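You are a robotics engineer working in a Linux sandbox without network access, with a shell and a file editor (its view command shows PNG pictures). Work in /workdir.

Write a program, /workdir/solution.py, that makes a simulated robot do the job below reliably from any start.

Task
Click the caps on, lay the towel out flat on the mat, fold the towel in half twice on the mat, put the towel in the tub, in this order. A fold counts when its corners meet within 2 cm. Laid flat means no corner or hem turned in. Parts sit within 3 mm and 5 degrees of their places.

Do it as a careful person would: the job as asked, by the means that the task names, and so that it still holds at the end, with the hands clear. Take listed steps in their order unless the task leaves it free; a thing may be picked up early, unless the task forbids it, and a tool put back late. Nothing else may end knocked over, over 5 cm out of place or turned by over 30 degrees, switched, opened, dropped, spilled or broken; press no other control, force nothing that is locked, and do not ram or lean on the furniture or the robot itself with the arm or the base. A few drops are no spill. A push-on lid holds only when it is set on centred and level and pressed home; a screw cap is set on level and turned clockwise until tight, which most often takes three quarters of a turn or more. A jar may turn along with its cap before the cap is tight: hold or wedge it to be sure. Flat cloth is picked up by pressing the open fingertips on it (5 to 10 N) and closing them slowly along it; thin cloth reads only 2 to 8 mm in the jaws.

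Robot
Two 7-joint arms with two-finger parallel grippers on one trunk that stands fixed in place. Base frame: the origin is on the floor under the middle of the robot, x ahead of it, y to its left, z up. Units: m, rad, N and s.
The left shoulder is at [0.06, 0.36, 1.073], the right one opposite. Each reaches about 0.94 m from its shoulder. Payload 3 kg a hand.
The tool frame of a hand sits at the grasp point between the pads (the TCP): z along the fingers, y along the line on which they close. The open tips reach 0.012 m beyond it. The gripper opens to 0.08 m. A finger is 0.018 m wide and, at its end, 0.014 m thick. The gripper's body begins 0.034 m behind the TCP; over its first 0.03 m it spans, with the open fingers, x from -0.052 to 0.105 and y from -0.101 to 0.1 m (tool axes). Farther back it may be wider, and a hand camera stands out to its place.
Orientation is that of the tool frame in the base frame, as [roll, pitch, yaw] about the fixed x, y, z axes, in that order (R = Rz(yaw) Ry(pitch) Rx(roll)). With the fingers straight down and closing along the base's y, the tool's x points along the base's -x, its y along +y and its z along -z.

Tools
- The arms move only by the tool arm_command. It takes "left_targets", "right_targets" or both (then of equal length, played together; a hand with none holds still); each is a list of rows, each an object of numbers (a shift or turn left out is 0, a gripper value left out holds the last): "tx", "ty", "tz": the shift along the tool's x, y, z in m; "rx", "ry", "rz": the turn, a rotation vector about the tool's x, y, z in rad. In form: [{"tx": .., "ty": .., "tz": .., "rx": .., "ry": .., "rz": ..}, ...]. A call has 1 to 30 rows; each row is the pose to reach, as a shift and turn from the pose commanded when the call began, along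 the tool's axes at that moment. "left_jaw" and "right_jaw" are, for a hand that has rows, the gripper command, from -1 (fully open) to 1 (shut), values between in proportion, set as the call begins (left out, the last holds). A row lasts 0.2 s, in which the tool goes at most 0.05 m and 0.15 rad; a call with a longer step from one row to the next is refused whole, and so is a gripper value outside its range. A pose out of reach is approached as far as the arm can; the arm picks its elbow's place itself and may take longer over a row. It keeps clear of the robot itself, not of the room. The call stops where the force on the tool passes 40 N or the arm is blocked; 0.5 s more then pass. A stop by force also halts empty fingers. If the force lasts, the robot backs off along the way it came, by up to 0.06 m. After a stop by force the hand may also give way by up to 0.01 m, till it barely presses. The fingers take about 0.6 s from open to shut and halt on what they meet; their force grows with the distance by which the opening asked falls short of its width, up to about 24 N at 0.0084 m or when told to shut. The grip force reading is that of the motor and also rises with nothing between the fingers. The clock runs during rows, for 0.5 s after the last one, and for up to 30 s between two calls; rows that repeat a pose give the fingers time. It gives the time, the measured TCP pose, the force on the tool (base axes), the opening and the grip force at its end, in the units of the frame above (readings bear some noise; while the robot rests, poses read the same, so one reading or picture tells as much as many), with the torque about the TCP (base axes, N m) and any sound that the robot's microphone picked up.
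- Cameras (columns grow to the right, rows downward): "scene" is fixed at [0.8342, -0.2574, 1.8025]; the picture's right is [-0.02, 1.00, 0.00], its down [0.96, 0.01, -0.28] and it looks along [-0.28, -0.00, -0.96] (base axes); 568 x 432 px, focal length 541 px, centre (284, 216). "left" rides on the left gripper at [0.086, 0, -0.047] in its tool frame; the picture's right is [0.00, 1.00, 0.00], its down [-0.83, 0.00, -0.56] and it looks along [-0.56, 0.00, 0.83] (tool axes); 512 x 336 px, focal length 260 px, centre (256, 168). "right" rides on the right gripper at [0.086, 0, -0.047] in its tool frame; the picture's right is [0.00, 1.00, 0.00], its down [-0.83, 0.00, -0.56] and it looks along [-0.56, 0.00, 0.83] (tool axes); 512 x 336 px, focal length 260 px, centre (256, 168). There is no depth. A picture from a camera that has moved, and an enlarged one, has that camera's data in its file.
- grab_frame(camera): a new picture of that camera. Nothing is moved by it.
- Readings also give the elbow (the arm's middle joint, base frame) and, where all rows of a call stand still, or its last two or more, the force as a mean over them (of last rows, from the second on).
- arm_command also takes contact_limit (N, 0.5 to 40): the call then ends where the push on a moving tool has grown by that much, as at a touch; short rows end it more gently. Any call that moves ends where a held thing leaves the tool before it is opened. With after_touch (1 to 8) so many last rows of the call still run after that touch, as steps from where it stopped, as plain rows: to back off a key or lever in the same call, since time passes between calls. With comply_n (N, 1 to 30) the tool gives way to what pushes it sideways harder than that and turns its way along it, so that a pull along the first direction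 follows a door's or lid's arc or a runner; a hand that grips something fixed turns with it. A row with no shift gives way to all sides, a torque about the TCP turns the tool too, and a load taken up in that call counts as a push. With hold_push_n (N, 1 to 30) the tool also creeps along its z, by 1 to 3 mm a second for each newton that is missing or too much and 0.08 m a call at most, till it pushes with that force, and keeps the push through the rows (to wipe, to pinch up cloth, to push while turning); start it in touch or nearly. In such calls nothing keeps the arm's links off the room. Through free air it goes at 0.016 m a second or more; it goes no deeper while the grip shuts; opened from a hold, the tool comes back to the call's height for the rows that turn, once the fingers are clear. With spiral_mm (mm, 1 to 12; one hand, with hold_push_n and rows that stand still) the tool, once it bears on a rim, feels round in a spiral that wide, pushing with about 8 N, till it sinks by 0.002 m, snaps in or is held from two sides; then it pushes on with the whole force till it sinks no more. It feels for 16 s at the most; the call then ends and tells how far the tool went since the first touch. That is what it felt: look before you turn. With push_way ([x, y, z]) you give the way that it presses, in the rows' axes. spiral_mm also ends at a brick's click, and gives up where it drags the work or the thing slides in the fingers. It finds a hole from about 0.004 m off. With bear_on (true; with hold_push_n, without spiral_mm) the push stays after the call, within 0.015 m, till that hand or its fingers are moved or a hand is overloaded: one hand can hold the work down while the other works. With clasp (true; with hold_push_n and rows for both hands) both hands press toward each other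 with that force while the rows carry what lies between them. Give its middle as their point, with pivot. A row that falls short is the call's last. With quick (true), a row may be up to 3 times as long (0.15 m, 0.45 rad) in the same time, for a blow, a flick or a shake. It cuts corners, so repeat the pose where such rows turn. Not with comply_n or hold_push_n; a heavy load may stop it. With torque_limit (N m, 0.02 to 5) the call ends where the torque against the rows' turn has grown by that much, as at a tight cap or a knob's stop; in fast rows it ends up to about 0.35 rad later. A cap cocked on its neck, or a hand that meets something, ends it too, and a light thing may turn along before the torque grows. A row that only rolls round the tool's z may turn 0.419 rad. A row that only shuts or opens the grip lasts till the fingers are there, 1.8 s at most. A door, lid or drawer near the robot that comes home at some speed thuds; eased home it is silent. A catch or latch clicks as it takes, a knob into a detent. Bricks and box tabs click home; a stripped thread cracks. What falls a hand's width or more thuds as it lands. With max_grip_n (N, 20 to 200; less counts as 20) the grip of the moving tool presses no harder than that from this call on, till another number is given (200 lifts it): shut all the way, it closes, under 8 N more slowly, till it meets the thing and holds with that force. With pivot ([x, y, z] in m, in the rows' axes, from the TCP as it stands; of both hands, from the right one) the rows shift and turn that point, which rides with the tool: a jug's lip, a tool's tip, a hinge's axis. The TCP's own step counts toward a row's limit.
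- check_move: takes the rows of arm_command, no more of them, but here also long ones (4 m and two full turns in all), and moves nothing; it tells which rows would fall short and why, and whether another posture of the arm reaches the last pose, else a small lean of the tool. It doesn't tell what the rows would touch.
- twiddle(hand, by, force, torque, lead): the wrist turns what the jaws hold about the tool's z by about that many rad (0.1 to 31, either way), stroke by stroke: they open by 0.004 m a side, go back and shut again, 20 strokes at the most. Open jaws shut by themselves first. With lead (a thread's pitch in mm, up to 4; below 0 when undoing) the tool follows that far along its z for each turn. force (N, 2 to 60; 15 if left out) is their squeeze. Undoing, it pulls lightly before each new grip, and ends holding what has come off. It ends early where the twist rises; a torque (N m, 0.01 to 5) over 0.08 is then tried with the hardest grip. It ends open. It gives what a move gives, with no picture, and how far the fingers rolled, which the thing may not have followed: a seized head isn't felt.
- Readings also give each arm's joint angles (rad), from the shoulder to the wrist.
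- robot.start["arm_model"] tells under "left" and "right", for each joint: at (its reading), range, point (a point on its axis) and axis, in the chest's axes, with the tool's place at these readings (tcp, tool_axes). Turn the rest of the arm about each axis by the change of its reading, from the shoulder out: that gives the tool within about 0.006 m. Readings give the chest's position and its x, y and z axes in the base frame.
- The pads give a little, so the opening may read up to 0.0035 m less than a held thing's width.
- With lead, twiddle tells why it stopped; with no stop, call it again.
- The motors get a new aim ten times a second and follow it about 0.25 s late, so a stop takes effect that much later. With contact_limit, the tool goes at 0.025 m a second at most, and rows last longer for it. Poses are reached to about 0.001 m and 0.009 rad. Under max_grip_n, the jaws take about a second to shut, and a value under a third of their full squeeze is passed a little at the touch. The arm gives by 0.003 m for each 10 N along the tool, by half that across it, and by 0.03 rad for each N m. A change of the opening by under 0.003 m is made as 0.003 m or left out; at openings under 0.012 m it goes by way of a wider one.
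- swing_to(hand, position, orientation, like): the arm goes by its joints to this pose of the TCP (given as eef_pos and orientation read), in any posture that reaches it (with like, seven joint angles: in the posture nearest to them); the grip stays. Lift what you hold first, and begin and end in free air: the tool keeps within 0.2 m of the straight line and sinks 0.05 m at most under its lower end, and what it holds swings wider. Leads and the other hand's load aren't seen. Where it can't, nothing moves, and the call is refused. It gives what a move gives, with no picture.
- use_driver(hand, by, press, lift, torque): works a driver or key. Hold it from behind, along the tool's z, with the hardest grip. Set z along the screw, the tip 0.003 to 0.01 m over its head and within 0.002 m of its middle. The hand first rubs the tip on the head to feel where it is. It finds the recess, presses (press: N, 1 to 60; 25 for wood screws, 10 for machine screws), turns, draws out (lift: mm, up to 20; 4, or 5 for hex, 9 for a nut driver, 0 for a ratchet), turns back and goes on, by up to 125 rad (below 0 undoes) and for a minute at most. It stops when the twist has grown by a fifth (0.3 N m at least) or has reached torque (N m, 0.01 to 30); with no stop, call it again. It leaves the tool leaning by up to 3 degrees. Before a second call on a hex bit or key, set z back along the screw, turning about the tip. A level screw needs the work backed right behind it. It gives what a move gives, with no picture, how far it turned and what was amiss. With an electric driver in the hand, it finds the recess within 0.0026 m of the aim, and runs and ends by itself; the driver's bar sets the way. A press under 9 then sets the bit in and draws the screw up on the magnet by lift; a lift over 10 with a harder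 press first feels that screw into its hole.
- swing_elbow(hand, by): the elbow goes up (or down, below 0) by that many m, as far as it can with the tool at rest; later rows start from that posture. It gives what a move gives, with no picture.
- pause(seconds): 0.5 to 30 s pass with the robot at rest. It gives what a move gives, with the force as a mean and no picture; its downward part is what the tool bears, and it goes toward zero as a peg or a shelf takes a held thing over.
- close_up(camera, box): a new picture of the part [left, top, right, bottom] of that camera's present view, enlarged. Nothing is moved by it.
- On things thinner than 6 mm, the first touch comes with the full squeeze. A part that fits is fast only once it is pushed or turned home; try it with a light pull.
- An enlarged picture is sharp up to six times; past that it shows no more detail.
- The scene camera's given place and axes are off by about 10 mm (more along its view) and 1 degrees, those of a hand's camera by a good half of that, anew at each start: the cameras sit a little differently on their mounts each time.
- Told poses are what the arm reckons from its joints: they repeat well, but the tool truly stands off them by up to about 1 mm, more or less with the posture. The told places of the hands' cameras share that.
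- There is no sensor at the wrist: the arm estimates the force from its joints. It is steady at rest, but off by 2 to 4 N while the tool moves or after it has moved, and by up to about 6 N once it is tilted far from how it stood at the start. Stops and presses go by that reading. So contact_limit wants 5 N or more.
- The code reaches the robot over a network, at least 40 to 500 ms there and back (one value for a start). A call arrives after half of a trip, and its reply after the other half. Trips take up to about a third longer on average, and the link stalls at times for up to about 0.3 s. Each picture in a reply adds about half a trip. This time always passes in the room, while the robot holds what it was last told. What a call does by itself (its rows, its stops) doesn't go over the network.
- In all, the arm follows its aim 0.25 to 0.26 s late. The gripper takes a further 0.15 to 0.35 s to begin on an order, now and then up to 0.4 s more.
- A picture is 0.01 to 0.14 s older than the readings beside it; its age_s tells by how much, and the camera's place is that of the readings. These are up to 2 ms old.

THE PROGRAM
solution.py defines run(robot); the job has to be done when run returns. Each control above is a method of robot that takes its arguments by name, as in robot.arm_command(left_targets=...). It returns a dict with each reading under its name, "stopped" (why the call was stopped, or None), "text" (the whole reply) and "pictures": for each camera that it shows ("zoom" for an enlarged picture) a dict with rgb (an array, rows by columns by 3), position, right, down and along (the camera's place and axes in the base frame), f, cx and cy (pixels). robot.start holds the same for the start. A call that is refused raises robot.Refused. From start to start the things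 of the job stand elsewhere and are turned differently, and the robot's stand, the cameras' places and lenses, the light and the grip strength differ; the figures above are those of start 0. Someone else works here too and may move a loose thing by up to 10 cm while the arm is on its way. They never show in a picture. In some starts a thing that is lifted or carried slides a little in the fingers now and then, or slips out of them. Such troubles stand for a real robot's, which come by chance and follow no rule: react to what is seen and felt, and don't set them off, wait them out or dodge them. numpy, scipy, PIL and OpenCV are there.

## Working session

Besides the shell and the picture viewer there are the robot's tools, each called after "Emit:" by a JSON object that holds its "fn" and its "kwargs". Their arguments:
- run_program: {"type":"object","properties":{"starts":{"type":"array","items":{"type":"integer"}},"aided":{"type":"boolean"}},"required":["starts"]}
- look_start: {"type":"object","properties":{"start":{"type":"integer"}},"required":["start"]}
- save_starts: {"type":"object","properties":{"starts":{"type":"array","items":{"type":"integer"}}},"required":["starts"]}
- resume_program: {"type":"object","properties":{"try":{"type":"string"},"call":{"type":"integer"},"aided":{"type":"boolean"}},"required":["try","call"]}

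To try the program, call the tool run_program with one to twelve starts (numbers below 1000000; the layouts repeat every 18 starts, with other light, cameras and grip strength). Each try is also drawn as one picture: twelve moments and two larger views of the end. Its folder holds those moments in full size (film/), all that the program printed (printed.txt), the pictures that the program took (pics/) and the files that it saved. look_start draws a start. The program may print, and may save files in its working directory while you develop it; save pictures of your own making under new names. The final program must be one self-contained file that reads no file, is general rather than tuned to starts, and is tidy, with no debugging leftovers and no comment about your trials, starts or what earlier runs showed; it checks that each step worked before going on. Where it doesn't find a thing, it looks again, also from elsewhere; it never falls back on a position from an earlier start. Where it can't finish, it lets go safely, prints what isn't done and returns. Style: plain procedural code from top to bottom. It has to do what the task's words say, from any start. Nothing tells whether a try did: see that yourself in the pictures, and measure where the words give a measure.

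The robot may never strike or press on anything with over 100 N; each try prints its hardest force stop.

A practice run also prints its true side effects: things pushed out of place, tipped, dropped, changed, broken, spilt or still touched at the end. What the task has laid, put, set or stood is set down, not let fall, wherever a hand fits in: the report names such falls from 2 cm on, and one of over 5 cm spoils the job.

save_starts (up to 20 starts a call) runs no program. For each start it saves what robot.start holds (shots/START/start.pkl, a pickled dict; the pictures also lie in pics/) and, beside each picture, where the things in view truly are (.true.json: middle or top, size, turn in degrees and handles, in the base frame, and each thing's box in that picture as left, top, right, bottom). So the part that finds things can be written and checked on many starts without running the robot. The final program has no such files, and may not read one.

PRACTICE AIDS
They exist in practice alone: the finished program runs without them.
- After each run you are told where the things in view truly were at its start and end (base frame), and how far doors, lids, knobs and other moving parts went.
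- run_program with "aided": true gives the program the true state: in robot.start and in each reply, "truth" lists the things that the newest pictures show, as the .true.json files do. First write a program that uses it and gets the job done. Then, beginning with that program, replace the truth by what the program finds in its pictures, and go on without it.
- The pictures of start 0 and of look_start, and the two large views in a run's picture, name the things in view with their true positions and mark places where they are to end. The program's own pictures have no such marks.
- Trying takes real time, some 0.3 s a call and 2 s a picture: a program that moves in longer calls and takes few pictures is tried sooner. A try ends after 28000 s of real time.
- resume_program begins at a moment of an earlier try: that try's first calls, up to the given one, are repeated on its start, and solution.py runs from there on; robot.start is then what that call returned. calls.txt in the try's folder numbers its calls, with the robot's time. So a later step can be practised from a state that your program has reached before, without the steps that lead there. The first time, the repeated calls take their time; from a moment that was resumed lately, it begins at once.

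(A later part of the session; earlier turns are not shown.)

```bash
cd /workdir && sed -n 1,420p src/c_cloth.py
```

```text
# ---------------------------------------------------------------- seeing the towel and the tub

CELL = 0.001
TOWEL_SIDE = 0.29
DIAGONAL = 0.415
TUB_RIM = 0.79
TUB = np.array([[-0.1, 0.1, -0.1, -0.094, TUB_RIM], [-0.1, 0.1, 0.094, 0.1, TUB_RIM],
                [-0.1, -0.094, -0.1, 0.1, TUB_RIM], [0.094, 0.1, -0.1, 0.1, TUB_RIM]])


def red(view):
    """Where a picture shows the red of the towel."""
    r, g, b = channels(view)
    return (r - g > 0.28 * r + 4) & (g - b < 0.3 * (r - b) + 4)


def unhidden(view):
    """The pixels of a picture taken just now that no arm hides."""
    free = np.ones(view.rgb.shape[:2], np.uint8)
    for side in SIDES:
        centres, radii = arm_balls(side, joints_of(side)[None], opening(side))
        own = slice(-6, None) if side == view.camera else slice(None)
        for centre, radius in zip(centres[0, own], radii[own]):
            depth = (centre - view.eye) @ view.axes[:, 2]
            if depth > radius + 0.01:
                size = view.f * (radius * 1.3 + (0.003 if side == view.camera else 0.012)) / depth
                cv2.circle(free, np.int32(project(view, centre)), int(size), 0, -1)
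    return free


def bench_map(view, mask, z=MAT_TOP + 0.002):
    """A mask laid onto the bench: 1 where it holds, -1 where it does not, 0 where the bench is not seen."""
    plane = from_above(view, np.float32(mask * 2.0 - 1) * unhidden(view), W.mat + [-0.3, -0.3], (0.62, 0.86), z, CELL)
    return np.sign(plane)


def towel_in(maps, near=None):
    """The outline (anticlockwise) of the towel, or of its part near a point, in maps of the bench, and whether all of it was seen."""
    cloth = np.uint8((np.max(maps, 0) > 0) & (np.min(maps, 0) >= 0))
    cloth[515:, :220] = 0       # the filter bell is red as well
    found = contours_of(cv2.morphologyEx(cloth, cv2.MORPH_OPEN, np.ones((3, 3))), 3000 if near is None else 300)
    if not found:
        return None, False
    if near is not None:
        found.sort(key=lambda cells: np.linalg.norm(W.mat - 0.3 + cells[:, ::-1] * CELL - near, axis=1).min())
    unseen = cv2.dilate(np.uint8(~np.any(maps, 0)), np.ones((7, 7)))
    ring = np.vstack([found[0], found[0][:1]])[:, ::-1] * CELL
    way = np.r_[0, np.cumsum(np.linalg.norm(np.diff(ring, axis=0), axis=1))]
    ring = np.stack([np.interp(np.arange(0, way[-1], CELL), way, column) for column in ring.T], 1)
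    if cv2.contourArea(np.float32(ring), True) < 0:
        ring = ring[::-1]
    return W.mat + [-0.3, -0.3] + ring, not unseen[found[0][:, 1], found[0][:, 0]].any()


def corners_of(outline):
    """The points of an outline, each with its way inward and how much it is like a flat corner (0 to 1)."""
    count = len(outline)
    ahead, behind = (np.roll(outline, way * 22, 0) - outline for way in (-1, 1))
    angles = np.arctan2(ahead[:, 0] * behind[:, 1] - ahead[:, 1] * behind[:, 0], (ahead * behind).sum(1)) % (2 * np.pi)
    corners = []
    for i in np.argsort(angles)[:np.sum(angles < 2.72)]:
        if all(abs(wrap(i - corner.index, count)) > 24 for corner in corners):
            (p, a, first), (q, b, second) = (line_through(outline[(i + way * np.arange(8, 45)) % count]) for way in (1, -1))
            blunt = np.hypot((outline[i] - p) @ left_of(a), (outline[i] - q) @ left_of(b))
            flaws = np.array([a @ b / 0.2, max(first, second) / 0.0028, blunt / 0.007])
            square = np.exp(-flaws @ flaws)
            inward = unit(a + b) if square > 0.2 else unit(ahead[i] + behind[i])
            corners.append(SimpleNamespace(index=i, xy=outline[i], inward=inward, angle=angles[i], square=square))
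    return corners


def line_through(points):
    """The middle and the direction of a run of points, and how far they stray from that line."""
    middle = points.mean(0)
    along = np.linalg.svd(points - middle, full_matrices=False)[2][0]
    return middle, along * np.sign(along @ (points[-1] - points[0])), abs((points - middle) @ left_of(along)).max()


def crossing(first, second):
    """The point where two lines meet."""
    (p, a, _), (q, b, _) = first, second
    return p + a * ((q - p) @ left_of(b)) / (a @ left_of(b) + 1e-9)


def frame_of(outline):
    """The four points where the straight sides of a roughly oblong outline would meet, anticlockwise."""
    box = cv2.boxPoints(cv2.minAreaRect(np.float32(outline))).astype(float)
    box = box[np.argsort([heading(point - box.mean(0)) for point in box])]
    for reach in (0.02, 0.005):
        lines = []
        for a, b in zip(box, np.roll(box, -1, 0)):
            part = (outline - a) @ (b - a) / ((b - a) @ (b - a))
            near = (abs(part - 0.5) < 0.36) & (abs((outline - a) @ left_of(unit(b - a))) < reach)
            lines.append(line_through(outline[near] if near.sum() > 20 else np.array([a, b])))
        box = np.array([crossing(lines[i - 1], lines[i]) for i in range(4)])
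    return box


def cover_of(outline):
    """The area within an outline, as a part of that of the flat towel."""
    return cv2.contourArea(np.float32(outline)) / TOWEL_SIDE ** 2


def towel_view(side):
    """The map of the towel in a new picture of a hand's camera; a wide view also tells where the manifold is now."""
    view = look(side)
    W.view = view
    if side == "right" and view.eye[2] > TABLE + 0.25:
        find_ports(view)
    return bench_map(view, red(view))


def see_towel():
    """Look at the towel from two places or more, beginning where it was left; returns its outline."""
    maps = []
    for turn in range(8):
        held = holds_cloth("left")
        side = "left" if W.towel[1] > W.mat[1] + 0.25 and not held else "right"
        aim = np.clip(W.towel + [0.02, 0.08 * (-1) ** turn], W.mat - [0.2, 0.15], W.mat + [0.15, 0.03 if held else 0.36])
        park(OTHER[side])
        travel(side, looking(side, aim, 0.0, 0.40 + 0.02 * (turn // 2), 0.3), 0.08)
        maps.append(towel_view(side))
        outline, whole = towel_in(maps)
        if outline is None:
            W.towel, maps = W.mat + [(0.1, 0.35), (0.0, 0.0), (-0.1, 0.3)][turn % 3], []
            continue
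        W.towel = (outline.min(0) + outline.max(0)) / 2
        if held or len(maps) > (1 if whole else 3):
            return outline
    raise Unfinished("the towel was not found")


def tub_in(view):
    """The tub's middle and turn, from the outline that its rim and its base make in a picture, or None."""
    r, g, b = channels(view)
    for pixels in contours_of((b - r > 0.25 * b + 4) & (b - g > 0.12 * b), 2000):
        levels = np.stack([on_plane(view, pixels[::3], z) for z in (TUB_RIM, TABLE)])

        def misfit(x):
            return abs((levels - x[:2]) @ np.array([toward(x[2]), left_of(toward(x[2]))]).T).max(2).min(0) - 0.1

        middle, _, degrees = cv2.minAreaRect(np.float32(levels[0]))
        fit = least_squares(misfit, [*middle, np.radians(degrees)], loss="cauchy", f_scale=0.003)
        if np.mean(abs(fit.fun) < 0.005) > 0.6:
            return fit.x[:2], wrap(fit.x[2], np.pi / 2)
    return None


def see_tub():
    """Look for the tub, first from where the left hand parks; returns how far it has moved."""
    for aim in (None, (-0.1, 0.35), (0.1, 0.35), (-0.1, 0.15)):
        if aim:
            travel("left", looking("left", W.mat + aim, -np.pi / 2, 0.45, 0.5))
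        else:
            park("left")
        tub = tub_in(look("left"))
        if tub:
            before, W.things["tub"] = W.things.get("tub", tub)[0], (*tub, TUB)
            say('tub', tub[0] - W.mat, tub[1], [np.array(t['centre'][:2]) - W.mat for t in thing('tub') if 'centre' in t])
            park("left")
            return np.linalg.norm(tub[0] - before)
    raise Unfinished("the tub was not found")


# ---------------------------------------------------------------- handling cloth

TOUCH = MAT_TOP + TIP + 0.0015  # height of the TCP with the fingertips on one layer of cloth
BITE = 0.017                    # how far from a corner's tip the fingers take it
RIDGE = 0.047                   # the opening with which they pinch up an even ridge


def middle_yaw(side, xy):
    """The turn of the hand at a place that leaves the wrist as far to go either way."""
    return heading(xy - SHOULDER[side][:2]) + 0.78 * INWARD[side]


def in_yaw_range(side, xy, yaw):
    """The same turn of the hand, as the angle that the wrist can make at a place."""
    return middle_yaw(side, xy) + wrap(yaw - middle_yaw(side, xy))


def holding_pose(side, xy, z, yaw, lean=(0.0, 0.0)):
    """A pose for a hand with cloth in it, turned and leaned as the arm needs to get there."""
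    yaw = np.clip(yaw, middle_yaw(side, xy) - 2.45, middle_yaw(side, xy) + 2.45)
    return within_reach(side, pose_at(xy, z, yaw, lean))


def low_poses(side, xy, closing, turns, gap, shifts=((0.0, 0.0),), rise=0.0):
    """Poses with the fingertips on the cloth that close about along a direction and have room to shift, the best first."""
    poses, costs = [], []
    for turn, half, lean in itertools.product(turns, (0.5, -0.5), (0.0, 0.1, -0.1, 0.2, -0.2, 0.4, -0.4, 0.6, -0.6, -0.8)):
        yaw = in_yaw_range(side, xy, heading(closing) + turn + half * np.pi)
        poses.append(pose_at(xy - 0.004 * lean * toward(yaw), TOUCH + rise + 0.005 * abs(lean), yaw, lean * toward(yaw)))
        costs.append(0.012 * abs(turn) + 0.008 * abs(lean) + 0.001 * abs(yaw - middle_yaw(side, xy)))
    space = np.min([room(side, poses + pose_at(shift, 0), gap) for shift in shifts], 0)
    best = []
    for i in np.argsort(costs - np.minimum(space, 0.006)):
        if space[i] > 0.001 and all(abs(poses[i][3] - pose[3]) > 0.1 for pose in best):
            best.append(poses[i])
    return best


def grips_at(side, corner, bite=BITE):
    """Ways to pinch a corner, the best first: a sharp one across its tip, any from its tip inward."""
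    xy, grips = corner.xy + bite * corner.inward, []
    if corner.angle < 1.95:
        gap = min(0.08, 2 * (bite + 0.009) * np.tan(max(corner.angle, 1.4) / 2) + 0.01)
        grips += [SimpleNamespace(pose=pose, gap=gap, across=True, corner=corner)
                  for pose in low_poses(side, xy, left_of(corner.inward), (0.0, 0.2, -0.2, 0.4, -0.4), gap)]
    if not grips or corner.square < 0.2:
        grips += [SimpleNamespace(pose=pose, gap=2 * bite + 0.012, across=False, corner=corner)
                  for pose in low_poses(side, xy, corner.inward, (0.0, 0.35, -0.35, 0.7, -0.7), 2 * bite + 0.012)]
    return grips


def top_grips(side, corner):
    """Ways to pinch only the uppermost layer near a corner, the best first."""
    poses = low_poses(side, corner.xy + 0.05 * corner.inward, corner.inward, (0.0, 0.4, -0.4, 0.8, -0.8, 1.57), 0.048, rise=0.004)
    return [SimpleNamespace(pose=pose, gap=0.048, across=False, corner=corner) for pose in poses]


def hem_grips(side, xy, along):
    """Ways to pinch up a ridge across a hem, the best first."""
    return [SimpleNamespace(pose=pose, gap=RIDGE, corner=None) for pose in low_poses(side, xy, along, (0.0,), RIDGE)]


def touch_down(poses, force):
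    """Lower the fingertips until they bear on what lies at poses ({side: pose}), and press with about that force."""
    for side, pose in poses.items():
        for limit in (5, 8):
            move({side: raised(pose, -0.008)}, step=0.003, contact_limit=limit)
            if pose_of(side)[2] < pose[2] + 0.0025:
                break
    move({side: raised(pose_of(side), -0.0003 * force) for side in poses})


def bear_down(poses, depth=0.0015):
    """Lower the fingertips a little below poses ({side: pose}); the arm's give makes the force."""
    move({side: raised(pose, 0.006) for side, pose in poses.items()}, step=0.01)
    move({side: raised(pose, -depth) for side, pose in poses.items()}, step=0.004)


def set_jaws(sides, gap, rows=2, **options):
    """Bring the fingers to an opening; a stop by force halts them, so they are told again."""
    for _ in range(3):
        if not stand(sides, rows, gap, **options)["stopped"]:
            break


def pinch_ridges(grips, depth=0.0025, doubled=None):
    """With the hands above their grips ({side: grip}), pinch up the flat cloth; tells whether all of them hold it.

    The hand named by `doubled` has to get two layers.
    """
    move({side: raised(grip.pose, 0.02) for side, grip in grips.items()}, gaps=dict.fromkeys(grips, RIDGE), rest=2)
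    for deeper in (0.0, 0.001, 0.002):
        bear_down({side: grip.pose for side, grip in grips.items()}, depth + deeper)
        set_jaws(grips, 0.0, max_grip_n=20)
        for side in grips: show('ridge %.1f' % (1000 * (depth + deeper)), side)
        grips = {side: grip for side, grip in grips.items()
                 if not holds_cloth(side) or (side == doubled and opening(side) < 0.0028)}
        if not grips:
            return True
        set_jaws(grips, RIDGE, 3)
    move({side: raised(grip.pose, 0.04) for side, grip in grips.items()})
    return False


def pinch(side, grip, tuck=0.0):
    """Press the open fingertips down at a corner or a hem and close them; tells whether they hold cloth."""
    corner = grip.corner
    travel(side, grip.pose, grip.gap, 0.86, tuck, 0.05)
    if corner is None:
        return pinch_ridges({side: grip})
    for deeper in (0.0, 0.004, 0.008):
        outline, _ = towel_in([towel_view(side)], corner.xy)
        if outline is None or np.linalg.norm(outline - corner.xy, axis=1).min() > 0.03:
            return False
        shifts = [seen.xy - corner.xy for seen in corners_of(outline) if seen.inward @ corner.inward > 0.7]
        shift = min([shift for shift in shifts if np.linalg.norm(shift) < 0.025] or [np.zeros(2)], key=np.linalg.norm)
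        aims = grip.pose + np.outer([1.0, 0.6, 0.3, 0.0], [*(shift + deeper * corner.inward), 0, 0, 0, 0])
        aim = aims[np.argmax(room(side, aims, grip.gap, tuck=tuck) > -0.002)]
        move({side: raised(aim, 0.012)}, gaps={side: grip.gap + 2.5 * deeper})
        if grip.across and deeper < 0.008:
            touch_down({side: aim}, 0)
            set_jaws([side], 0.0, 3, max_grip_n=20)
        else:
            touch_down({side: aim}, 6)
            stand([side], 3, 0.0, hold_push_n=7, push_way=(-measured(side)[1][2]).tolist(), max_grip_n=20)
        show('pinch %s %s %d lean%.1f' % ('X' if grip.across else 'R', (shift * 1000).round(), deeper * 1000, np.linalg.norm(aim[4:])), side)
        if opening(side) > 0.004:
            stand([side], 3, 0.0)
        if holds_cloth(side):
            grip.pose, W.twist[side] = aim, heading(corner.inward) - aim[3]
            W.at_tip[side] = np.linalg.norm(aim[:2] - corner.xy - shift) < 0.035
            move({side: raised(aim, 0.006)})
            return True
        move({side: raised(grip.pose, 0.05)}, gaps={side: grip.gap})
    return False


def let_go(*sides):
    set_jaws(sides, 0.04)
    move({side: raised(pose_of(side), 0.04) for side in sides}, step=0.03)


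def plan_hands(options, styles, ways_of):
    """One of each hand's grips, the elbows' tucks and the first style for which the arms have room, or None."""
    choices, resting = [], {side: joints_of(side) for side in SIDES}
    ranks = sorted(itertools.product(*(range(len(grips)) for grips in options.values())), key=sum)
    for choice, tucks in itertools.product(ranks, ({"left": 0.0, "right": 0.0}, {"left": 0.0, "right": 0.12})):
        grips = {side: options[side][i] for side, i in zip(options, choice)}
        starts = {side: posture(side, grip.pose, tucks[side])[0][0] for side, grip in grips.items()}
        if room_between({**resting, **starts})[0] > 0.005:
            choices.append((grips, tucks, starts))
        if len(choices) == 8:
            break
    for style in styles:
        for grips, tucks, starts in choices:
            if way_room(ways_of(grips, style), starts) > 0.001:
                return grips, tucks, style
    return None


def go_above(grips, tucks, above=0.035):
    """Take the hands to just above their grips ({side: grip}), the left one first."""
    if "left" in grips:
        park("right")
    for side, grip in grips.items():
        travel(side, grip.pose, grip.gap, 0.85, tucks[side], above)


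def presses_at(side, xy, shift, across=None):
    """Ways to press on the cloth and shift it: with the fingers shut, or a little open across a line."""
    turns = (0.0, 0.4, -0.4, 0.8, -0.8, 1.2, -1.2, 1.57) if across is None else (0.0, 0.2, -0.2, 0.4, -0.4)
    return [SimpleNamespace(pose=pose, gap=0.0 if across is None else 0.016, shift=pose_at(shift, 0.0))
            for pose in low_poses(side, xy, (0.0, 1.0) if across is None else left_of(across), turns, 0.04, [(0.0, 0.0), shift])]


def stroke(options, depth):
    """Press with hands ({side: ways to press}), spread the open fingers and shift them; tells whether they could."""
    plan = plan_hands(options, [None], lambda grips, _: {side: [grip.pose, grip.pose + grip.shift] for side, grip in grips.items()})
    if plan is None:
        say('NO STROKE', [len(o) for o in options.values()])
        return False
    grips, tucks, _ = plan
    go_above(grips, tucks)
    bear_down({side: grip.pose for side, grip in grips.items()}, depth)
    if any(grip.gap for grip in grips.values()):
        set_jaws([side for side in grips if grips[side].gap], 0.04, max_grip_n=20)
    move({side: pose_of(side) + grip.shift for side, grip in grips.items()}, step=0.004)
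    say('stroke', *['%s y%.1f l%.1f g%d s%d F%s' % (side[0], g.pose[3], np.linalg.norm(g.pose[4:]), 1000 * g.gap, 1000 * np.linalg.norm(g.shift), np.round(W.now[side + '_contact_force'])) for side, g in grips.items()])
    move({side: raised(pose_of(side), 0.05) for side in grips})
    return True


def put_down(sides):
    """Lower what hands hold onto the mat and let go of it."""
    places = {side: W.mat + [-0.05, 0.03 - 0.11 * INWARD[side]] for side in sides}
    high = {side: raised(pose_of(side), max(0.86 - pose_of(side)[2], 0.0)) for side in sides}
    move({side: [pose, *(within_reach(side, pose_at(places[side], z, pose[3])) for z in (pose[2], 0.79))]
          for side, pose in high.items()})
    move({side: raised(pose_of(side), -0.032) for side in sides}, step=0.005, contact_limit=6)
    let_go(*sides)


def carry(ways, **options):
    """Move hands that hold the towel; if that fails, put down what they still hold. Tells whether it worked."""
    if not move(ways, **options) and all(map(holds_cloth, ways)):
        return True
    say('CARRY FAILED', W.now['stopped'])
    put_down(list(ways))
    W.towel = W.mat
    return False


def laying(first, last, length):
    """Points (xy, z, part of the way) on which a hand draws cloth that hangs by a length out on the bench."""
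    return [(first + gone * (last - first), TOUCH + 0.008 + left * length, 1 - left)
            for gone, left in ((0.0, 1.0), (0.38, 0.7), (0.64, 0.35), (0.88, 0.05), (1.0, 0.0))]


# ---------------------------------------------------------------- spreading the towel

def lane():
    """How far to the left of the mat's middle the towel lies clear of the manifold and within the left hand's reach."""
    middle, yaw, _ = W.things["manifold"]
    edge = middle[1] + 0.075 * abs(np.sin(yaw)) + 0.02 * abs(np.cos(yaw))
    beyond = np.linalg.norm(W.mat + [0.13, 0.145] - SHOULDER["left"][:2]) - 0.85
    return float(np.clip(max(edge + 0.008 + TOWEL_SIDE / 2 - W.mat[1], beyond), 0.0, 0.033))


def one_hand_way(side, grip, first, last):
    """From a grip up till the towel hangs over `first` (to the fifth pose), and down onto the bench toward `last`."""
    pose, turn = grip.pose, wrap(heading(last - first) - heading(-grip.corner.inward))
    yaw = in_yaw_range(side, last, pose[3] + turn)
    steps = [(pose[:2] + 0.03 * unit(W.towel - pose[:2]), 0.82, pose[3]), (W.towel, 1.0, (pose[3] + yaw) / 2),
             (W.towel, 1.16, yaw), (first, 1.16, yaw)] + [(xy, z, yaw) for xy, z, _ in laying(first, last, 0.38)]
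    return [pose] + [holding_pose(side, *step) for step in steps]


def hang_by_one(corners, grips_of):
    """Hang the towel from the first corner that can be had and draw it out; the left hand keeps its hold."""
    lines = W.mat + [((-0.14, -0.09), (0.12, 0.27)), ((-0.12, -0.02), (0.13, 0.33)), ((-0.02, -0.03), (0.12, 0.38)),
                     ((0.12, 0.28), (-0.14, -0.07))]
    for corner, side in itertools.product(corners, SIDES):
        park(OTHER[side])
        grips = sorted(grips_of(side, corner)[:6], key=lambda grip: np.cos(grip.pose[3] - heading(corner.inward)) < 0)
        for line, grip in itertools.product(lines, grips):
            way = one_hand_way(side, grip, *line)
            if way_room({side: way}, {side: posture(side, grip.pose)[0][0]}) > 0.001:
                snap('one', W.view, None, [corner.xy])
                if not pinch(side, grip):
                    break
                if carry({side: way[1:5]}, rest=3) and carry({side: way[5:]}, step=0.035):
                    W.towel, W.head = line.mean(0), line[1]
                    if side == "right" or line[1, 1] < line[0, 1]:
                        let_go(side)
```

```bash
cd /workdir && sed -n 420,681p src/c_cloth.py
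```

```text
                        let_go(side)
                return


def two_hand_ways(grips, style, span=None):
    """From two grips up till the towel hangs between the hands (to the fifth pose), and down onto the mat."""
    left, right = (grips[side].pose[:2] for side in SIDES)
    angle, middle, ways = wrap(heading(left - right) - np.pi / 2), (left + right) / 2, {}
    first, last = (W.mat + [x, style.y] for x in style.x)
    top, span = TOUCH + style.length + 0.04, span or np.linalg.norm(left - right) + style.slack
    for side, grip in grips.items():
        out, squared = -INWARD[side], grip.pose[3] - angle
        hanging = squared + wrap(np.pi / 2 - squared, np.pi)
        hung, turn = hanging, style.back * (squared - hanging)
        if style.turned:        # a hem hangs straight where the corner's tip points the way that it is drawn
            twist = heading(grip.corner.inward) - grip.pose[3]
            hung += wrap(heading(first - last) - twist + wrap(twist, np.pi / 2) - hanging)
            turn = INWARD[side] * np.sign(first[0] - last[0]) * np.pi / 4
        steps = [(middle, 0.81, 0.0, 0), *((middle + part * (W.mat + [0.0, style.y] - middle), z, part, 1)
                                           for part, z in ((0.33, 0.95), (0.67, top), (1.0, top + 0.01)))]
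        steps = [(xy + out * (np.linalg.norm(left - right) / 2 - style.slack) * toward(np.pi / 2 + angle * (1 - part)), z,
                  grip.pose[3] + part * (hanging - grip.pose[3]), (0, -out * style.lean * leaning))
                 for xy, z, part, leaning in steps]
        steps += [(xy + [0, out * (span - style.turned * (0.019 - 0.012 * part ** 3)) / 2], z, hung + part ** 3 * turn, (0, -out * style.lean * (1 - part)))
                  for xy, z, part in [(first, top, 0.0)] + laying(first, last, style.length)]
        if style.turned and last[0] > first[0]:       # a step back rolls the hem out from under the towel
            xy, z, yaw, lean = steps[-1]
            steps += [(xy - [back, 0.0], z, yaw, lean) for back in W.backs]
        ways[side] = [grip.pose] + [holding_pose(side, *step) for step in steps]
    return ways


def doubling_styles(length):
    """Ways to draw the towel onto the mat when it hangs doubled, by some length."""
    return [SimpleNamespace(x=x, y=y, lean=lean, turned=False, back=0, length=length, slack=0.0)
            for x, y in (((-0.1, 0.14), 0.08), ((-0.12, 0.11), 0.07), ((-0.12, 0.12), 0.1), ((-0.12, 0.11), 0.05))
            for lean in (0.0, 0.45)]


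def hem_styles(far):
    """Ways to draw the towel onto the mat when it hangs by its far or near hem, first those that keep the same face up."""
    away, back = [(-0.19, 0.13), (-0.2, 0.12), (-0.17, 0.125)], [(0.165, -0.155), (0.18, -0.138), (0.13, -0.165)]
    same, flipped = (away, back) if far else (back, away)
    return [SimpleNamespace(x=x, y=lane(), lean=lean, turned=turned, back=back, length=0.265, slack=0.01)
            for xs, turned, back in ((same, True, 1), (flipped, False, -1)) for x in xs for lean in (0.0, 0.45)]


def apart(poses):
    return np.linalg.norm(poses["left"][:3] - poses["right"][:3])


def stretch(length):
    """Draw the hands apart until the cloth between them, of about that length, is taut."""
    for limit in (5, 6, 7):
        here = {side: pose_of(side) for side in SIDES}
        if apart(here) < length - 0.027:
            more = (length - apart(here)) * unit(here["left"][:2] - here["right"][:2])
            move({side: here[side] - pose_at(INWARD[side] * more / 2, 0.0) for side in SIDES}, step=0.004, contact_limit=limit)


def hem_pairs(outline, corners, rather_far=False):
    """The best pairs of corners (for the left and the right hand) at the ends of a hem."""
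    pairs = []
    for a, b in itertools.product([held_corner(outline)] if holds_cloth("left") else corners, corners):
        span, angle = np.linalg.norm(a.xy - b.xy), abs(wrap(heading(a.xy - b.xy) - np.pi / 2))
        off = (outline - b.xy) @ left_of(unit(a.xy - b.xy))
        bulge, blunt = min(off.max(), -off.min()), max(a.angle, 1.7) + max(b.angle, 1.7) - 3.4
        if 0.2 + 0.04 * holds_cloth("left") < span < 0.315 and bulge < 0.03 and blunt < 0.9 and angle < 2.0:
            far = off.mean() > 0
            merit = a.square + b.square - 30 * max(abs(span - 0.288) - 0.012, 0.0) - 30 * bulge - blunt - 0.25 * angle
            pairs.append(SimpleNamespace(left=a, right=b, far=far, merit=merit + 0.8 * (far == rather_far and angle < 0.8)))
    return sorted(pairs, key=lambda pair: -pair.merit)[:3]


def held_corner(outline):
    held = pose_of("left")[:2]
    inward = unit(outline.mean(0) - held)
    return SimpleNamespace(xy=held - BITE * inward, inward=inward, angle=1.0, square=0.5)


def beside_corner(outline, corner):
    """Grips for the right hand on the far hem beside a corner: hung from there, the upper layer ends in a free corner."""
    along = unit(corner.inward - left_of(corner.inward))
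    for reach, inset in itertools.product((0.075, 0.065, 0.055), (0.02, 0.026)):
        xy = corner.xy + reach * along + inset * left_of(along)
        if min(cv2.pointPolygonTest(np.float32(outline), tuple(xy + way * 0.032 * along), True) for way in (-1, 1)) > 0.007:
            return hem_grips("right", xy, along)
    return []


def hang_by_two(options, styles, length=None):
    """Hang the towel from one of each hand's grips and draw it down onto the mat; tells whether the hands could try.

    Between two corners it is first stretched to their `length`. If it comes to lie doubled, the left hand keeps its hold.
    """
    if holds_cloth("left"):
        pose = pose_of("left")
        options["left"] = [SimpleNamespace(pose=pose, corner=SimpleNamespace(inward=toward(pose[3] + W.twist["left"])))]
    plan = plan_hands(options, styles, two_hand_ways)
    say('pair', [len(o) for o in options.values()], plan and ([g.pose[3] for g in plan[0].values()], plan[1]['right'], plan[2]))
    if plan is None:
        return False
    grips, tucks, style = plan
    snap('two', W.view, None, [g.pose[:2] for g in grips.values()])
    park("right")
    if not ((holds_cloth("left") or pinch("left", grips["left"])) and pinch("right", grips["right"], tucks["right"])):
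        return True
    W.towel, W.leading = W.mat + [0.0, style.y], int(style.x[1] > 0)
    if not carry({side: way[1:5] for side, way in two_hand_ways(grips, style).items()}):
        return True
    if length and all(W.at_tip.values()):
        stretch(length)
    span, options = apart({side: pose_of(side) for side in SIDES}) - 0.002, []
    say('hang %.3f' % span)
    for style in [style] + styles:
        ways = {side: [pose_of(side)] + way[5:] for side, way in two_hand_ways(grips, style, span).items()}
        options.append((min(way_room(ways, {side: joints_of(side) for side in SIDES}), 0.001), ways))
        if options[-1][0] == 0.001:
            break
    space, ways = max(options, key=lambda option: option[0])
    if space < 0.001 or len(options) > 1: say('lay', space, style)
    if carry({side: way[1] for side, way in ways.items()}, rest=3) and carry({side: way[2:] for side, way in ways.items()}, step=0.03):
        let_go(*(SIDES if style.back else ["right"]))
    return True


def hang_by_hem(pair):
    options = {"left": [] if holds_cloth("left") else grips_at("left", pair.left), "right": grips_at("right", pair.right)}
    return hang_by_two(options, hem_styles(pair.far), 0.3)


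def named(frame):
    """The corners of an oblong, as {side: (near, far)}."""
    near_right, far_right, far_left, near_left = np.roll(frame, -np.argmin(frame.sum(1)), 0)
    return {"left": np.array([near_left, far_left]), "right": np.array([near_right, far_right])}


def draw_apart(outline, left, right, inward, spare):
    """Flatten the two corners of a diagonal between spreading fingertips and draw them apart until it is taut.

    A corner whose tip might turn under is drawn inward by its entry in `inward`, and the other one the further out.
    Otherwise the diagonal is brought toward the mat's middle, by its slack and by `spare` more.
    """
    line, options = unit(left - right), {}
    slack = max(DIAGONAL - np.linalg.norm(left - right), 0.0) / 2 + 0.002
    centring = np.clip((W.mat + [-0.01, lane()] - (left + right) / 2) @ line, -slack - spare, slack + spare)
    if max(inward):
        centring = (slack + max(inward)) * (1 if inward[1] > inward[0] else -1)
    for side, corner, out in (("left", left, line), ("right", right, -line)):
        tip, shift = outline[np.argmin(np.linalg.norm(outline - corner - 0.03 * out, axis=1))], centring * line + slack * out
        options[side] = presses_at(side, tip - 0.036 * out, shift, line) + presses_at(side, tip - 0.05 * out, shift)
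    return stroke(options, 0.0015)


def missing_tip(outline, corner):
    """How far an outline stays short of a corner of its frame; if it comes close, of where its hems would meet."""
    distances = np.linalg.norm(outline - corner, axis=1)
    if distances.min() > 0.012:
        return distances.min()
    hems = (line_through(outline[(distances.argmin() + way * np.arange(12, 45)) % len(outline)]) for way in (1, -1))
    return np.linalg.norm(outline - crossing(*hems), axis=1).min()


def flatness(outline):
    """An outline's frame and cover, and how far its sides, corners and hems are from those of the flat towel."""
    ends = named(frame_of(outline))
    frame = np.stack([ends[side] for side in SIDES])
    sides = np.concatenate([np.linalg.norm(np.diff(frame, axis=axis), axis=-1).ravel() for axis in (0, 1)])
    ring = np.float32(frame.reshape(4, 2)[[0, 1, 3, 2]])
    say('SEEN %.3f' % cover_of(outline), (sides * 1000).round(), np.round([1000 * missing_tip(outline, c) for c in frame.reshape(4, 2)]), 'bow %.1f' % (1000 * max(abs(cv2.pointPolygonTest(ring, point, True)) for point in outline[::4].tolist())), 'off %d' % (1000 * abs(frame - W.mat).max()))
    return SimpleNamespace(frame=frame, cover=cover_of(outline), off=abs(frame - W.mat).max(),
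                           sides=abs(sides - TOWEL_SIDE - 0.003).max(),
                           tips=np.array([[missing_tip(outline, corner) for corner in row] for row in frame]),
                           hems=max(abs(cv2.pointPolygonTest(ring, point, True)) for point in outline[::4].tolist()))


def smooth_out(outline):
    """Draw the diagonals of a spread towel taut in turn while that helps; returns its outline and whether it lies flat."""
    flaws, k = [], None
    while True:
        seen = flatness(outline)
        if seen.cover < 0.87 or seen.sides > 0.045 or seen.tips.max() > 0.02 or seen.off > 0.22:
            return outline, False
        snap('flat', W.view, outline, seen.frame.reshape(-1, 2))
        flaws.append(max((1.02 - seen.cover) / 0.03, seen.sides / 0.011, seen.tips.max() / 0.008, seen.hems / 0.01,
                         (seen.off - 0.174) / 0.01))
        if len(flaws) > 2 and flaws[-1] < 1:
            return outline, True
        if len(flaws) > 7 or (len(flaws) > 3 and flaws[-1] > min(flaws[:-2]) - 0.1):
            return outline, False
        inward = np.where(seen.tips > 0.008, seen.tips + 0.006, 0.0)
        if len(flaws) < 3:
            inward[:, W.leading] = np.maximum(inward[:, W.leading], 0.007)
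        lefts, rights = seen.frame
        k = int(np.argmin(np.linalg.norm(lefts - rights[::-1], axis=1))) if k is None else 1 - k
        if not draw_apart(outline, lefts[k], rights[1 - k], (inward[0, k], inward[1, 1 - k]), 0.018 * (seen.off > 0.178)):
            return outline, False
        outline = see_towel()


def next_hang(outline, last):
    """With one corner of the towel in the left hand, take the next step toward a hem; returns its name, or None."""
    corners, held = corners_of(outline), pose_of("left")[:2]
    pairs, tail = hem_pairs(outline, corners), max(corners, key=lambda corner: np.linalg.norm(corner.xy - held))
    say('tail', np.linalg.norm(tail.xy - held), tail.square, cover_of(outline), len(pairs))
    if last == "tips":      # two corners lie on each other: the upper one is pushed back
        apexes = ({"right": presses_at("right", pair.right.xy + 0.025 * pair.right.inward, 0.065 * pair.right.inward)}
                  for pair in pairs)
        snap('apex', W.view, outline)
        return "bared" if any(stroke(options, -0.0005) for options in apexes) else None
    if any(hang_by_hem(pair) for pair in pairs if last != "one" or (pair.right.square > 0.3 and cover_of(outline) > 0.55)):
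        return "hem"
    if last != "one" or np.linalg.norm(tail.xy - held) < 0.335:
        return None
    if tail.square > 0.1 and hang_by_two({"right": beside_corner(outline, tail)}, doubling_styles(0.2)):
        return "aslant"
    return "tips" if hang_by_two({"right": grips_at("right", tail)}, doubling_styles(0.235), 0.41) else None


def spread_towel(last):
    """Lay the towel out flat on the mat; returns its corners.

    Hung by one corner and drawn out, it ends in the opposite one. Hung from there too and laid down doubled, it shows
    a third corner, and so it can be hung by a hem. `last` names the way in which it was last hung.
    """
    strays = holds = hems = widest = 0
    while W.now["t"] < W.deadline:
        outline = see_towel()
        if holds_cloth("left"):
            step, holds = next_hang(outline, last) if holds < 5 else None, holds + 1
            if step is None:
                snap('letgo', W.view, outline)
                let_go("left")
            last, strays = step or last, strays + (step is None)
            say('did', step)
            continue
        outline, flat = smooth_out(outline)
        if flat:
            own('FLAT')
            return named(frame_of(outline))
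        corners, cover = corners_of(outline), cover_of(outline)
        holds, hems, widest = 0, hems + (1 if cover > widest + 0.03 else 2), max(widest, cover)
        pairs = hem_pairs(outline, corners, last == "hem" and cover < 0.88 and not W.leading)
        if cover > 0.55 and hems < 7 and any(map(hang_by_hem, pairs)):
            last = "hem"
        else:
            start = W.head if last == "one" else W.towel
            corners.sort(key=lambda corner: 0.2 * abs(corner.angle - 1.57) - np.sqrt(corner.square)
                         - 4 * np.linalg.norm(corner.xy - start))
            hang_by_one(corners, top_grips if strays % 3 == 2 else grips_at)
            last, hems, widest = "one", 0, 0
        say('did', last)
    raise Unfinished("the towel could not be laid out flat")


def shake_out():
    """Undo folds: hang the towel from its uppermost layer, near the corner where the hems lie."""
    outline = see_towel()
    if cover_of(outline) < 0.62:
        hang_by_one(sorted(corners_of(outline), key=lambda corner: corner.xy.sum()), top_grips)
    if holds_cloth("left"):
        let_go("left")
```

```bash
cd /workdir && cat src/d_fold.py
```

```text
# ---------------------------------------------------------------- folding

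LEAN = 0.34                     # hands that work close together lean toward each other by this much
DRAG = 0.175                    # how far the hands go to draw the doubled towel out on the mat


def see_folded():
    """The outline of the folded towel, seen from straight above."""
    park("left")
    poses = np.array([looking("right", W.towel - [0.03, 0.0], yaw, 0.32, 0.05) for yaw in (np.pi, 0.0)])
    travel("right", poses[np.argmax(room("right", poses, 0.08) > 0.02)], 0.08)
    outline, whole = towel_in([towel_view("right")])
    return outline if whole else see_towel()


def size_of(outline):
    """The short and the long side of the smallest oblong round an outline, and the part of it that is filled."""
    short, long = sorted(cv2.minAreaRect(np.float32(outline))[1])
    return short, long, cover_of(outline) * TOWEL_SIDE ** 2 / (short * long)


def draw_back(height):
    """Lift both hands straight up, and then further up and apart, and open them."""
    here = {side: pose_of(side) for side in SIDES}
    move({side: [raised(pose, height), within_reach(side, pose + pose_at(0.04 * unit(pose[:2] - here[OTHER[side]][:2]), height + 0.04))]
          for side, pose in here.items()}, step=0.02)
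    set_jaws(SIDES, 0.05, 1)


def lay_doubled(ways, gap=0.03):
    """Hang the towel by its crease (at the fourth pose), lay it down and open the fingers; tells whether that worked."""
    if not carry({side: way[1:4] for side, way in ways.items()}, step=0.025, rest=2):
        return False
    meet('hung')
    if not carry({side: way[4:] for side, way in ways.items()}, step=0.02):
        return False
    meet('laid')
    set_jaws(SIDES, gap, max_grip_n=200)
    return True


def first_fold_ways(grips, last):
    """From grips on both side hems up till the halves hang together (at the fourth pose), and down away from the robot."""
    left, right = (grips[side].pose[:2] for side in SIDES)
    middle, half, angle = (left + right) / 2, np.linalg.norm(left - right) / 2, wrap(heading(left - right) - np.pi / 2)
    first = last - [DRAG, 0.0]
    steps = [(middle, TOUCH + 0.06, 0), (middle, TOUCH + 0.13, 0), (first, TOUCH + 0.165, 1)]
    steps += [(xy, z, 1) for xy, z, _ in laying(first, last, 0.145)]
    return {side: [grip.pose] + [holding_pose(side, xy - INWARD[side] * half * toward(np.pi / 2 + angle * (1 - part)),
                                              z + grip.pose[2] - TOUCH, grip.pose[3] - part * angle, (1 - part) * grip.pose[4:])
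                                 for xy, z, part in steps]
            for side, grip in grips.items()}


def strip_x():
    """Where both hands have room to work on the middle of the doubled towel."""
    return max(W.mat[0] - 0.08, 0.46)


def strip_places():
    """Places where the hands can end the first fold with the towel clear of the manifold and within the left hand's reach."""
    middle, yaw, boxes = W.things["manifold"]
    turn = Rotation.from_rotvec([0, 0, yaw]).as_matrix()
    for spare, x, y in itertools.product((0.004, -0.02), strip_x() + np.array([0.06, 0.08, 0.1]),
                                         np.clip(W.mat[1] + [0.0, 0.016, 0.028], -0.33, W.mat[1] + 0.028)):
        edge = np.linspace([x - DRAG, y - 0.146, TABLE], [x + 0.02, y - 0.146, TABLE], 20) - [*middle, 0]
        if box_gap(edge @ turn, np.zeros(20), boxes) > spare:
            yield np.array([x, y])


def centre_on_hem(side, grip):
    """Shift a grip along its closing line, half way to the towel's middle as the camera of the hand above it sees that."""
    view, along, reach = look(side), left_of(toward(grip.pose[3])), np.arange(-0.17, 0.17, 0.0005)
    pixels = project(view, np.c_[grip.pose[:2] + np.outer(reach, along), np.full(len(reach), MAT_TOP + 0.001)])
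    cloth = reach[cv2.remap(np.float32(red(view)), np.float32(pixels[None]), None, cv2.INTER_LINEAR)[0] > 0.5]
    say('chord', side[0], len(cloth) and ((cloth[-1] - cloth[0]) * 1000, (cloth[-1] + cloth[0]) * 500 * np.sign(along[0])))
    if len(cloth) and 0.28 < cloth[-1] - cloth[0] < 0.305:
        grip.pose[:2] += (cloth[0] + cloth[-1]) / 4 * along
    true_offset(side, grip)


def first_fold(ends):
    """Lift the towel by the middle of its side hems and lay it down doubled; tells whether the hands did so."""
    options = {side: hem_grips(side, (near + far) / 2 + 0.02 * INWARD[side] * left_of(along), along)
               for side, (near, far) in ends.items() for along in [unit(far - near)]}
    plan = plan_hands(options, strip_places(), first_fold_ways)
    say('fold plan', [len(o) for o in options.values()], plan and ([g.pose[3:] for g in plan[0].values()], plan[1]['right'], plan[2] - W.mat))
    if plan is None:
        return False
    grips, tucks, last = plan
    go_above(grips, tucks, 0.12)
    for side, grip in grips.items():
        centre_on_hem(side, grip)
    if not pinch_ridges(grips):
        let_go(*SIDES)
        return False
    W.towel = last - [0.06, 0.0]
    if not lay_doubled(first_fold_ways(grips, last)):
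        return False
    move({side: pose_of(side) + pose_at((0.035, 0.0), 0.0) for side in SIDES}, step=0.015)      # tips the crease over
    draw_back(0.04)
    return True


def abreast(steps):
    """Ways of the hands, leaning toward each other, for steps of middle, height, span and the left one's bearing."""
    return {side: np.array([within_reach(side, pose_at(xy, z + 0.002, in_yaw_range(side, xy, heading(inward)), LEAN * inward))
                            for middle, z, span, angle in steps
                            for inward in [INWARD[side] * toward(angle)] for xy in [middle - inward * span / 2]])
            for side in SIDES}


def roomiest(choices):
    """The first of several pairs of ways on which the arms have room, or else the roomiest, and the elbows' tucks for it."""
    tried = []
    for ways in choices:
        for tucks in ((-0.06, -0.06), (-0.1, 0.0), (0.0, 0.0), (0.0, -0.1)):
            tucks = dict(zip(SIDES, tucks))
            tried.append((way_room(ways, {side: posture(side, ways[side][0], tucks[side])[0][0] for side in SIDES}), ways, tucks))
            if tried[-1][0] > 0.002:
                say('room', len(tried), tried[-1][0])
                return ways, tucks
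    say('NO ROOM', max(t[0] for t in tried))
    return max(tried, key=lambda choice: choice[0])[1:]


def second_fold_ways(near, far):
    """Ways from grips on the middle of the strip's hems and of its crease up (to the fourth pose), and down to the left."""
    span, angle = np.linalg.norm(near - far), heading(far - near) + np.pi
    middle = (near + far) / 2
    for x, back, end in itertools.product(strip_x() + np.array([0.0, -0.03, 0.03]), (0.125, 0.1, 0.075), (0.1, 0.078, 0.056)):
        first, last = np.array([x, middle[1] - back]), np.array([x, W.mat[1] + end])
        steps = [(middle, TOUCH + z, span, angle) for z in (0.0, 0.06, 0.13)] + [(first, TOUCH + 0.155, span, np.pi)]
        yield abreast(steps + [(xy, z, span, np.pi) for xy, z, _ in laying(first, last, 0.133)])


def hems_in(view, xy, ahead):
    """Where the lower hem lies, along a line through a point, and how far it sticks out from under the upper one."""
    along, found = np.arange(-0.025, 0.04, 0.00025), []
    for aside in np.linspace(-0.028, 0.028, 9):
        pixels = project(view, np.c_[xy + aside * left_of(ahead) + np.outer(along, ahead), np.full(len(along), MAT_TOP + 0.002)])
        is_red, light = (cv2.remap(np.float32(image), np.float32(pixels[None]), None, cv2.INTER_LINEAR)[0]
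                         for image in (red(view), channels(view)[1]))
        first = np.argmax(np.convolve(is_red, np.ones(8) / 8)[7:] > 0.9)
        dark = light[first:] < 0.7 * np.median(light[first:])
        bands = np.flatnonzero(dark[1:] & ~dark[:-1])
        found.append((along[first], 0.00025 * min([band for band in bands if band > 12], default=0)))
    lower, bare = np.median(found, 0)
    return xy + lower * ahead, bare


def bare_lower_hem(hem, ahead, overhang):
    """Push the middle of the upper hem back till the fingertips can bear on the lower one; returns where to pinch."""
    pose = within_reach("left", pose_at(hem, TOUCH + 0.002, heading(ahead), LEAN * ahead))
    park("right")
    travel("left", pose, RIDGE, 0.85, -0.06, 0.035)
    for attempt in range(4):
        view = close_look("left", [[*(hem + (x, y)), MAT_TOP] for x in (-0.04, 0.04) for y in (-0.04, 0.04)], 2)
        lower, bare = hems_in(view, hem, ahead)
        hem_dump(view); say('hems', (lower - hem) @ ahead, bare, overhang); meet('hems')
        if bare > 0.007 or attempt == 3:
            return lower + max(0.007, bare - 0.0035) * ahead
        press = pose + pose_at(lower - hem + (bare + 0.035) * ahead, 0.0)
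        push = pose_at((0.011 - bare + (0.0 if bare or attempt else overhang)) * ahead, 0.0)
        move({"left": raised(press, 0.02)})
        bear_down({"left": press}, 0.0005)
        move({"left": pose_of("left") + push}, step=0.004)
        move({"left": [raised(press + push, 0.02), raised(pose, 0.035)]}, step=0.03)


def second_fold():
    """Pinch both layers of the strip across its middle and lay it down doubled again; tells whether the hands did so."""
    outline = see_folded()
    short, long, filled = size_of(outline)
    snap('strip', W.view, outline); say('STRIP', short, long, filled); meet('FOLD1'); dump('strip', outline)
    if not (0.135 < short < 0.159 and 0.275 < long < 0.315 and filled > 0.92):
        return False
    ends = named(frame_of(outline))
    middle, ahead = np.mean([*ends.values()], (0, 1)), -left_of(unit(ends["left"].mean(0) - ends["right"].mean(0)))
    across = (outline - middle)[abs((outline - middle) @ left_of(ahead)) < 0.04] @ ahead
    hem, crease = np.median(across[across < 0]), np.median(across[across > 0])
    near = bare_lower_hem(middle + hem * ahead, ahead, np.clip(2 * (crease - hem - 0.148), 0.0, 0.012))
    ways, tucks = roomiest(second_fold_ways(near, middle + (crease - 0.005) * ahead))
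    grips = {side: SimpleNamespace(pose=way[0], gap=RIDGE) for side, way in ways.items()}
    go_above(grips, tucks)
    true_offset2(grips)
    if not pinch_ridges(grips, 0.002, "left"):
        let_go(*SIDES)
        return False
    W.towel = (ways["left"][-1, :2] + ways["right"][-1, :2]) / 2 - [0.0, 0.06]
    if not lay_doubled(ways):
        return False
    say('release', *[pose_of(side)[:2] - W.mat for side in SIDES])
    draw_back(0.04)
    return True


# ---------------------------------------------------------------- into the tub

# How the hands bring the hanging towel over the tub's rim: how far beyond the tub's middle, and how high.
TUB_WAY = ((-0.06, 0.19), (-0.06, 0.16), (-0.085, 0.15), (-0.085, 0.14), (-0.03, 0.105), (0.01, 0.06), (0.04, 0.02),
           (0.058, 0.012))


def tub_ways(near, far):
    """Ways from grips on the last crease up above the tub (to the fourth pose), and over its rim down into it."""
    tub, yaw, _ = W.things["tub"]
    span, angle, onward = np.linalg.norm(near - far), heading(far - near) + np.pi, toward(yaw + np.pi / 2)
    steps = [((near + far) / 2, TOUCH + z, span, angle) for z in (0.0, 0.08, 0.19)]
    return abreast(steps + [(tub + y * onward, TOUCH + z, span, np.pi + yaw) for y, z in TUB_WAY])


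def gather_crease(poses, tucks, outward):
    """Set one finger of each hand on the folded towel and draw its crease up against it with the other."""
    steps = [(gap, {side: pose + pose_at(0.375 * gap * outward, 0.001, 0.0, -0.1 * outward) for side, pose in poses.items()})
             for gap in (0.038, 0.026, 0.014)]
    widest, first = steps[0]
    go_above({side: SimpleNamespace(pose=pose, gap=widest) for side, pose in first.items()}, tucks)
    bear_down(first, 0.0)
    for gap, step in steps[1:]:
        move(step, gaps=dict.fromkeys(SIDES, gap), rest=1)
    set_jaws(SIDES, 0.0, max_grip_n=20)
    show('scooped', 'left'); show('scooped', 'right'); meet('scooped')
    return all(map(holds_cloth, SIDES))


def put_in_tub(outline):
    """Take the folded towel by both ends of its last crease and lay it into the tub; tells whether the hands did so."""
    near, far = named(frame_of(outline))["left"]
    ahead = unit(far - near)
    outward = left_of(ahead)
    near, far = near - 0.024 * outward, far - 0.024 * outward
    see_tub()
    ways, tucks = roomiest(tub_ways(near + inset * ahead, far - inset * ahead) for inset in (0.012, 0.008))
    if not gather_crease({side: way[0] for side, way in ways.items()}, tucks, outward):
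        let_go(*SIDES)
        return False
    if not lay_doubled(ways, 0.02):
        return False
    W.towel = W.things["tub"][0]
    draw_back(0.07)
    return True


def lies_in_tub():
    """Look into the tub from straight above; tells whether the towel lies in it, still folded."""
    park("right")
    see_tub()
    tub, yaw, _ = W.things["tub"]
    poses = np.array([looking("left", tub, turn, 0.34, 0.0) for turn in (-np.pi, -np.pi / 2, 0.0)])
    travel("left", poses[np.argmax(room("left", poses, 0.08) > 0.02)], 0.08)
    view = look("left")
    W.view = view
    outline, _ = towel_in([bench_map(view, red(view), TABLE + 0.007)])
    if outline is None:
        return False
    short, long, filled = size_of(outline)
    snap('tub', view, outline); say('TUB', short, long, filled, abs((outline - tub) @ np.array([toward(yaw), toward(yaw + np.pi / 2)]).T).max()); meet('TUB'); dump('TUB', outline)
    inside = abs((outline - tub) @ np.array([toward(yaw), toward(yaw + np.pi / 2)]).T).max() < 0.103
    return inside and short > 0.125 and long < 0.168 and filled > 0.88


# ---------------------------------------------------------------- the job

PATIENCE = 1500                 # seconds for the towel
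ONE_ROUND = 300                 # and for one more round of spreading and folding it


def fold_and_stow(ends):
    """Fold the flat towel twice and put it in the tub; tells whether all of that turned out well."""
    W.done = 2
    if not (first_fold(ends) and second_fold()):
        return False
    outline = see_folded()
    short, long, filled = size_of(outline)
    snap('packet', W.view, outline); say('PACKET', short, long, filled); meet('FOLD2'); dump('FOLD2', outline); keep()
    spare = 0.01 * (W.now["t"] > W.deadline - ONE_ROUND)
    if not (short > 0.135 - spare and long < 0.156 + spare and filled > 0.925 - 4 * spare):
        return False
    W.done = 3
    return put_in_tub(outline) and lies_in_tub()


def do_the_towel():
    """Spread the towel, fold it and put it away; where that turns out badly, shake it out and begin again."""
    see_tub()
    W.towel = W.head = W.mat + [0.12, 0.33]
    last = None
    while not fold_and_stow(spread_towel(last)):
        say('FAILED')
        if W.now["t"] > W.deadline - ONE_ROUND / 2:
            raise Unfinished("the towel did not come to lie neatly")
        W.done, last = 1, "one"
        shake_out()


def clear_hands():
    """Put down what the hands still hold and take them out of the way."""
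    full = [side for side in SIDES if 0.0011 < opening(side) < 0.023]
    if W.mat is not None:
        if full:
            put_down(full)
        park("right", "left")


def run(robot):
    steps = ("click the caps on", "lay the towel out flat", "fold it twice", "put it in the tub")
    begin(robot)
    try:
        find_mat()
        cap_the_ports()
        W.done, W.deadline = 1, W.now["t"] + PATIENCE
        do_the_towel()
        W.done = len(steps)
    except (Unfinished, robot.Refused) as trouble:
        print(f"Stopped: {trouble}.")
    try:
        clear_hands()
    except robot.Refused as refusal:
        print(f"The hands could not be taken away: {refusal}.")
    print("The job is done." if W.done == len(steps) else f"Not done: {', '.join(steps[W.done:])}.")
```

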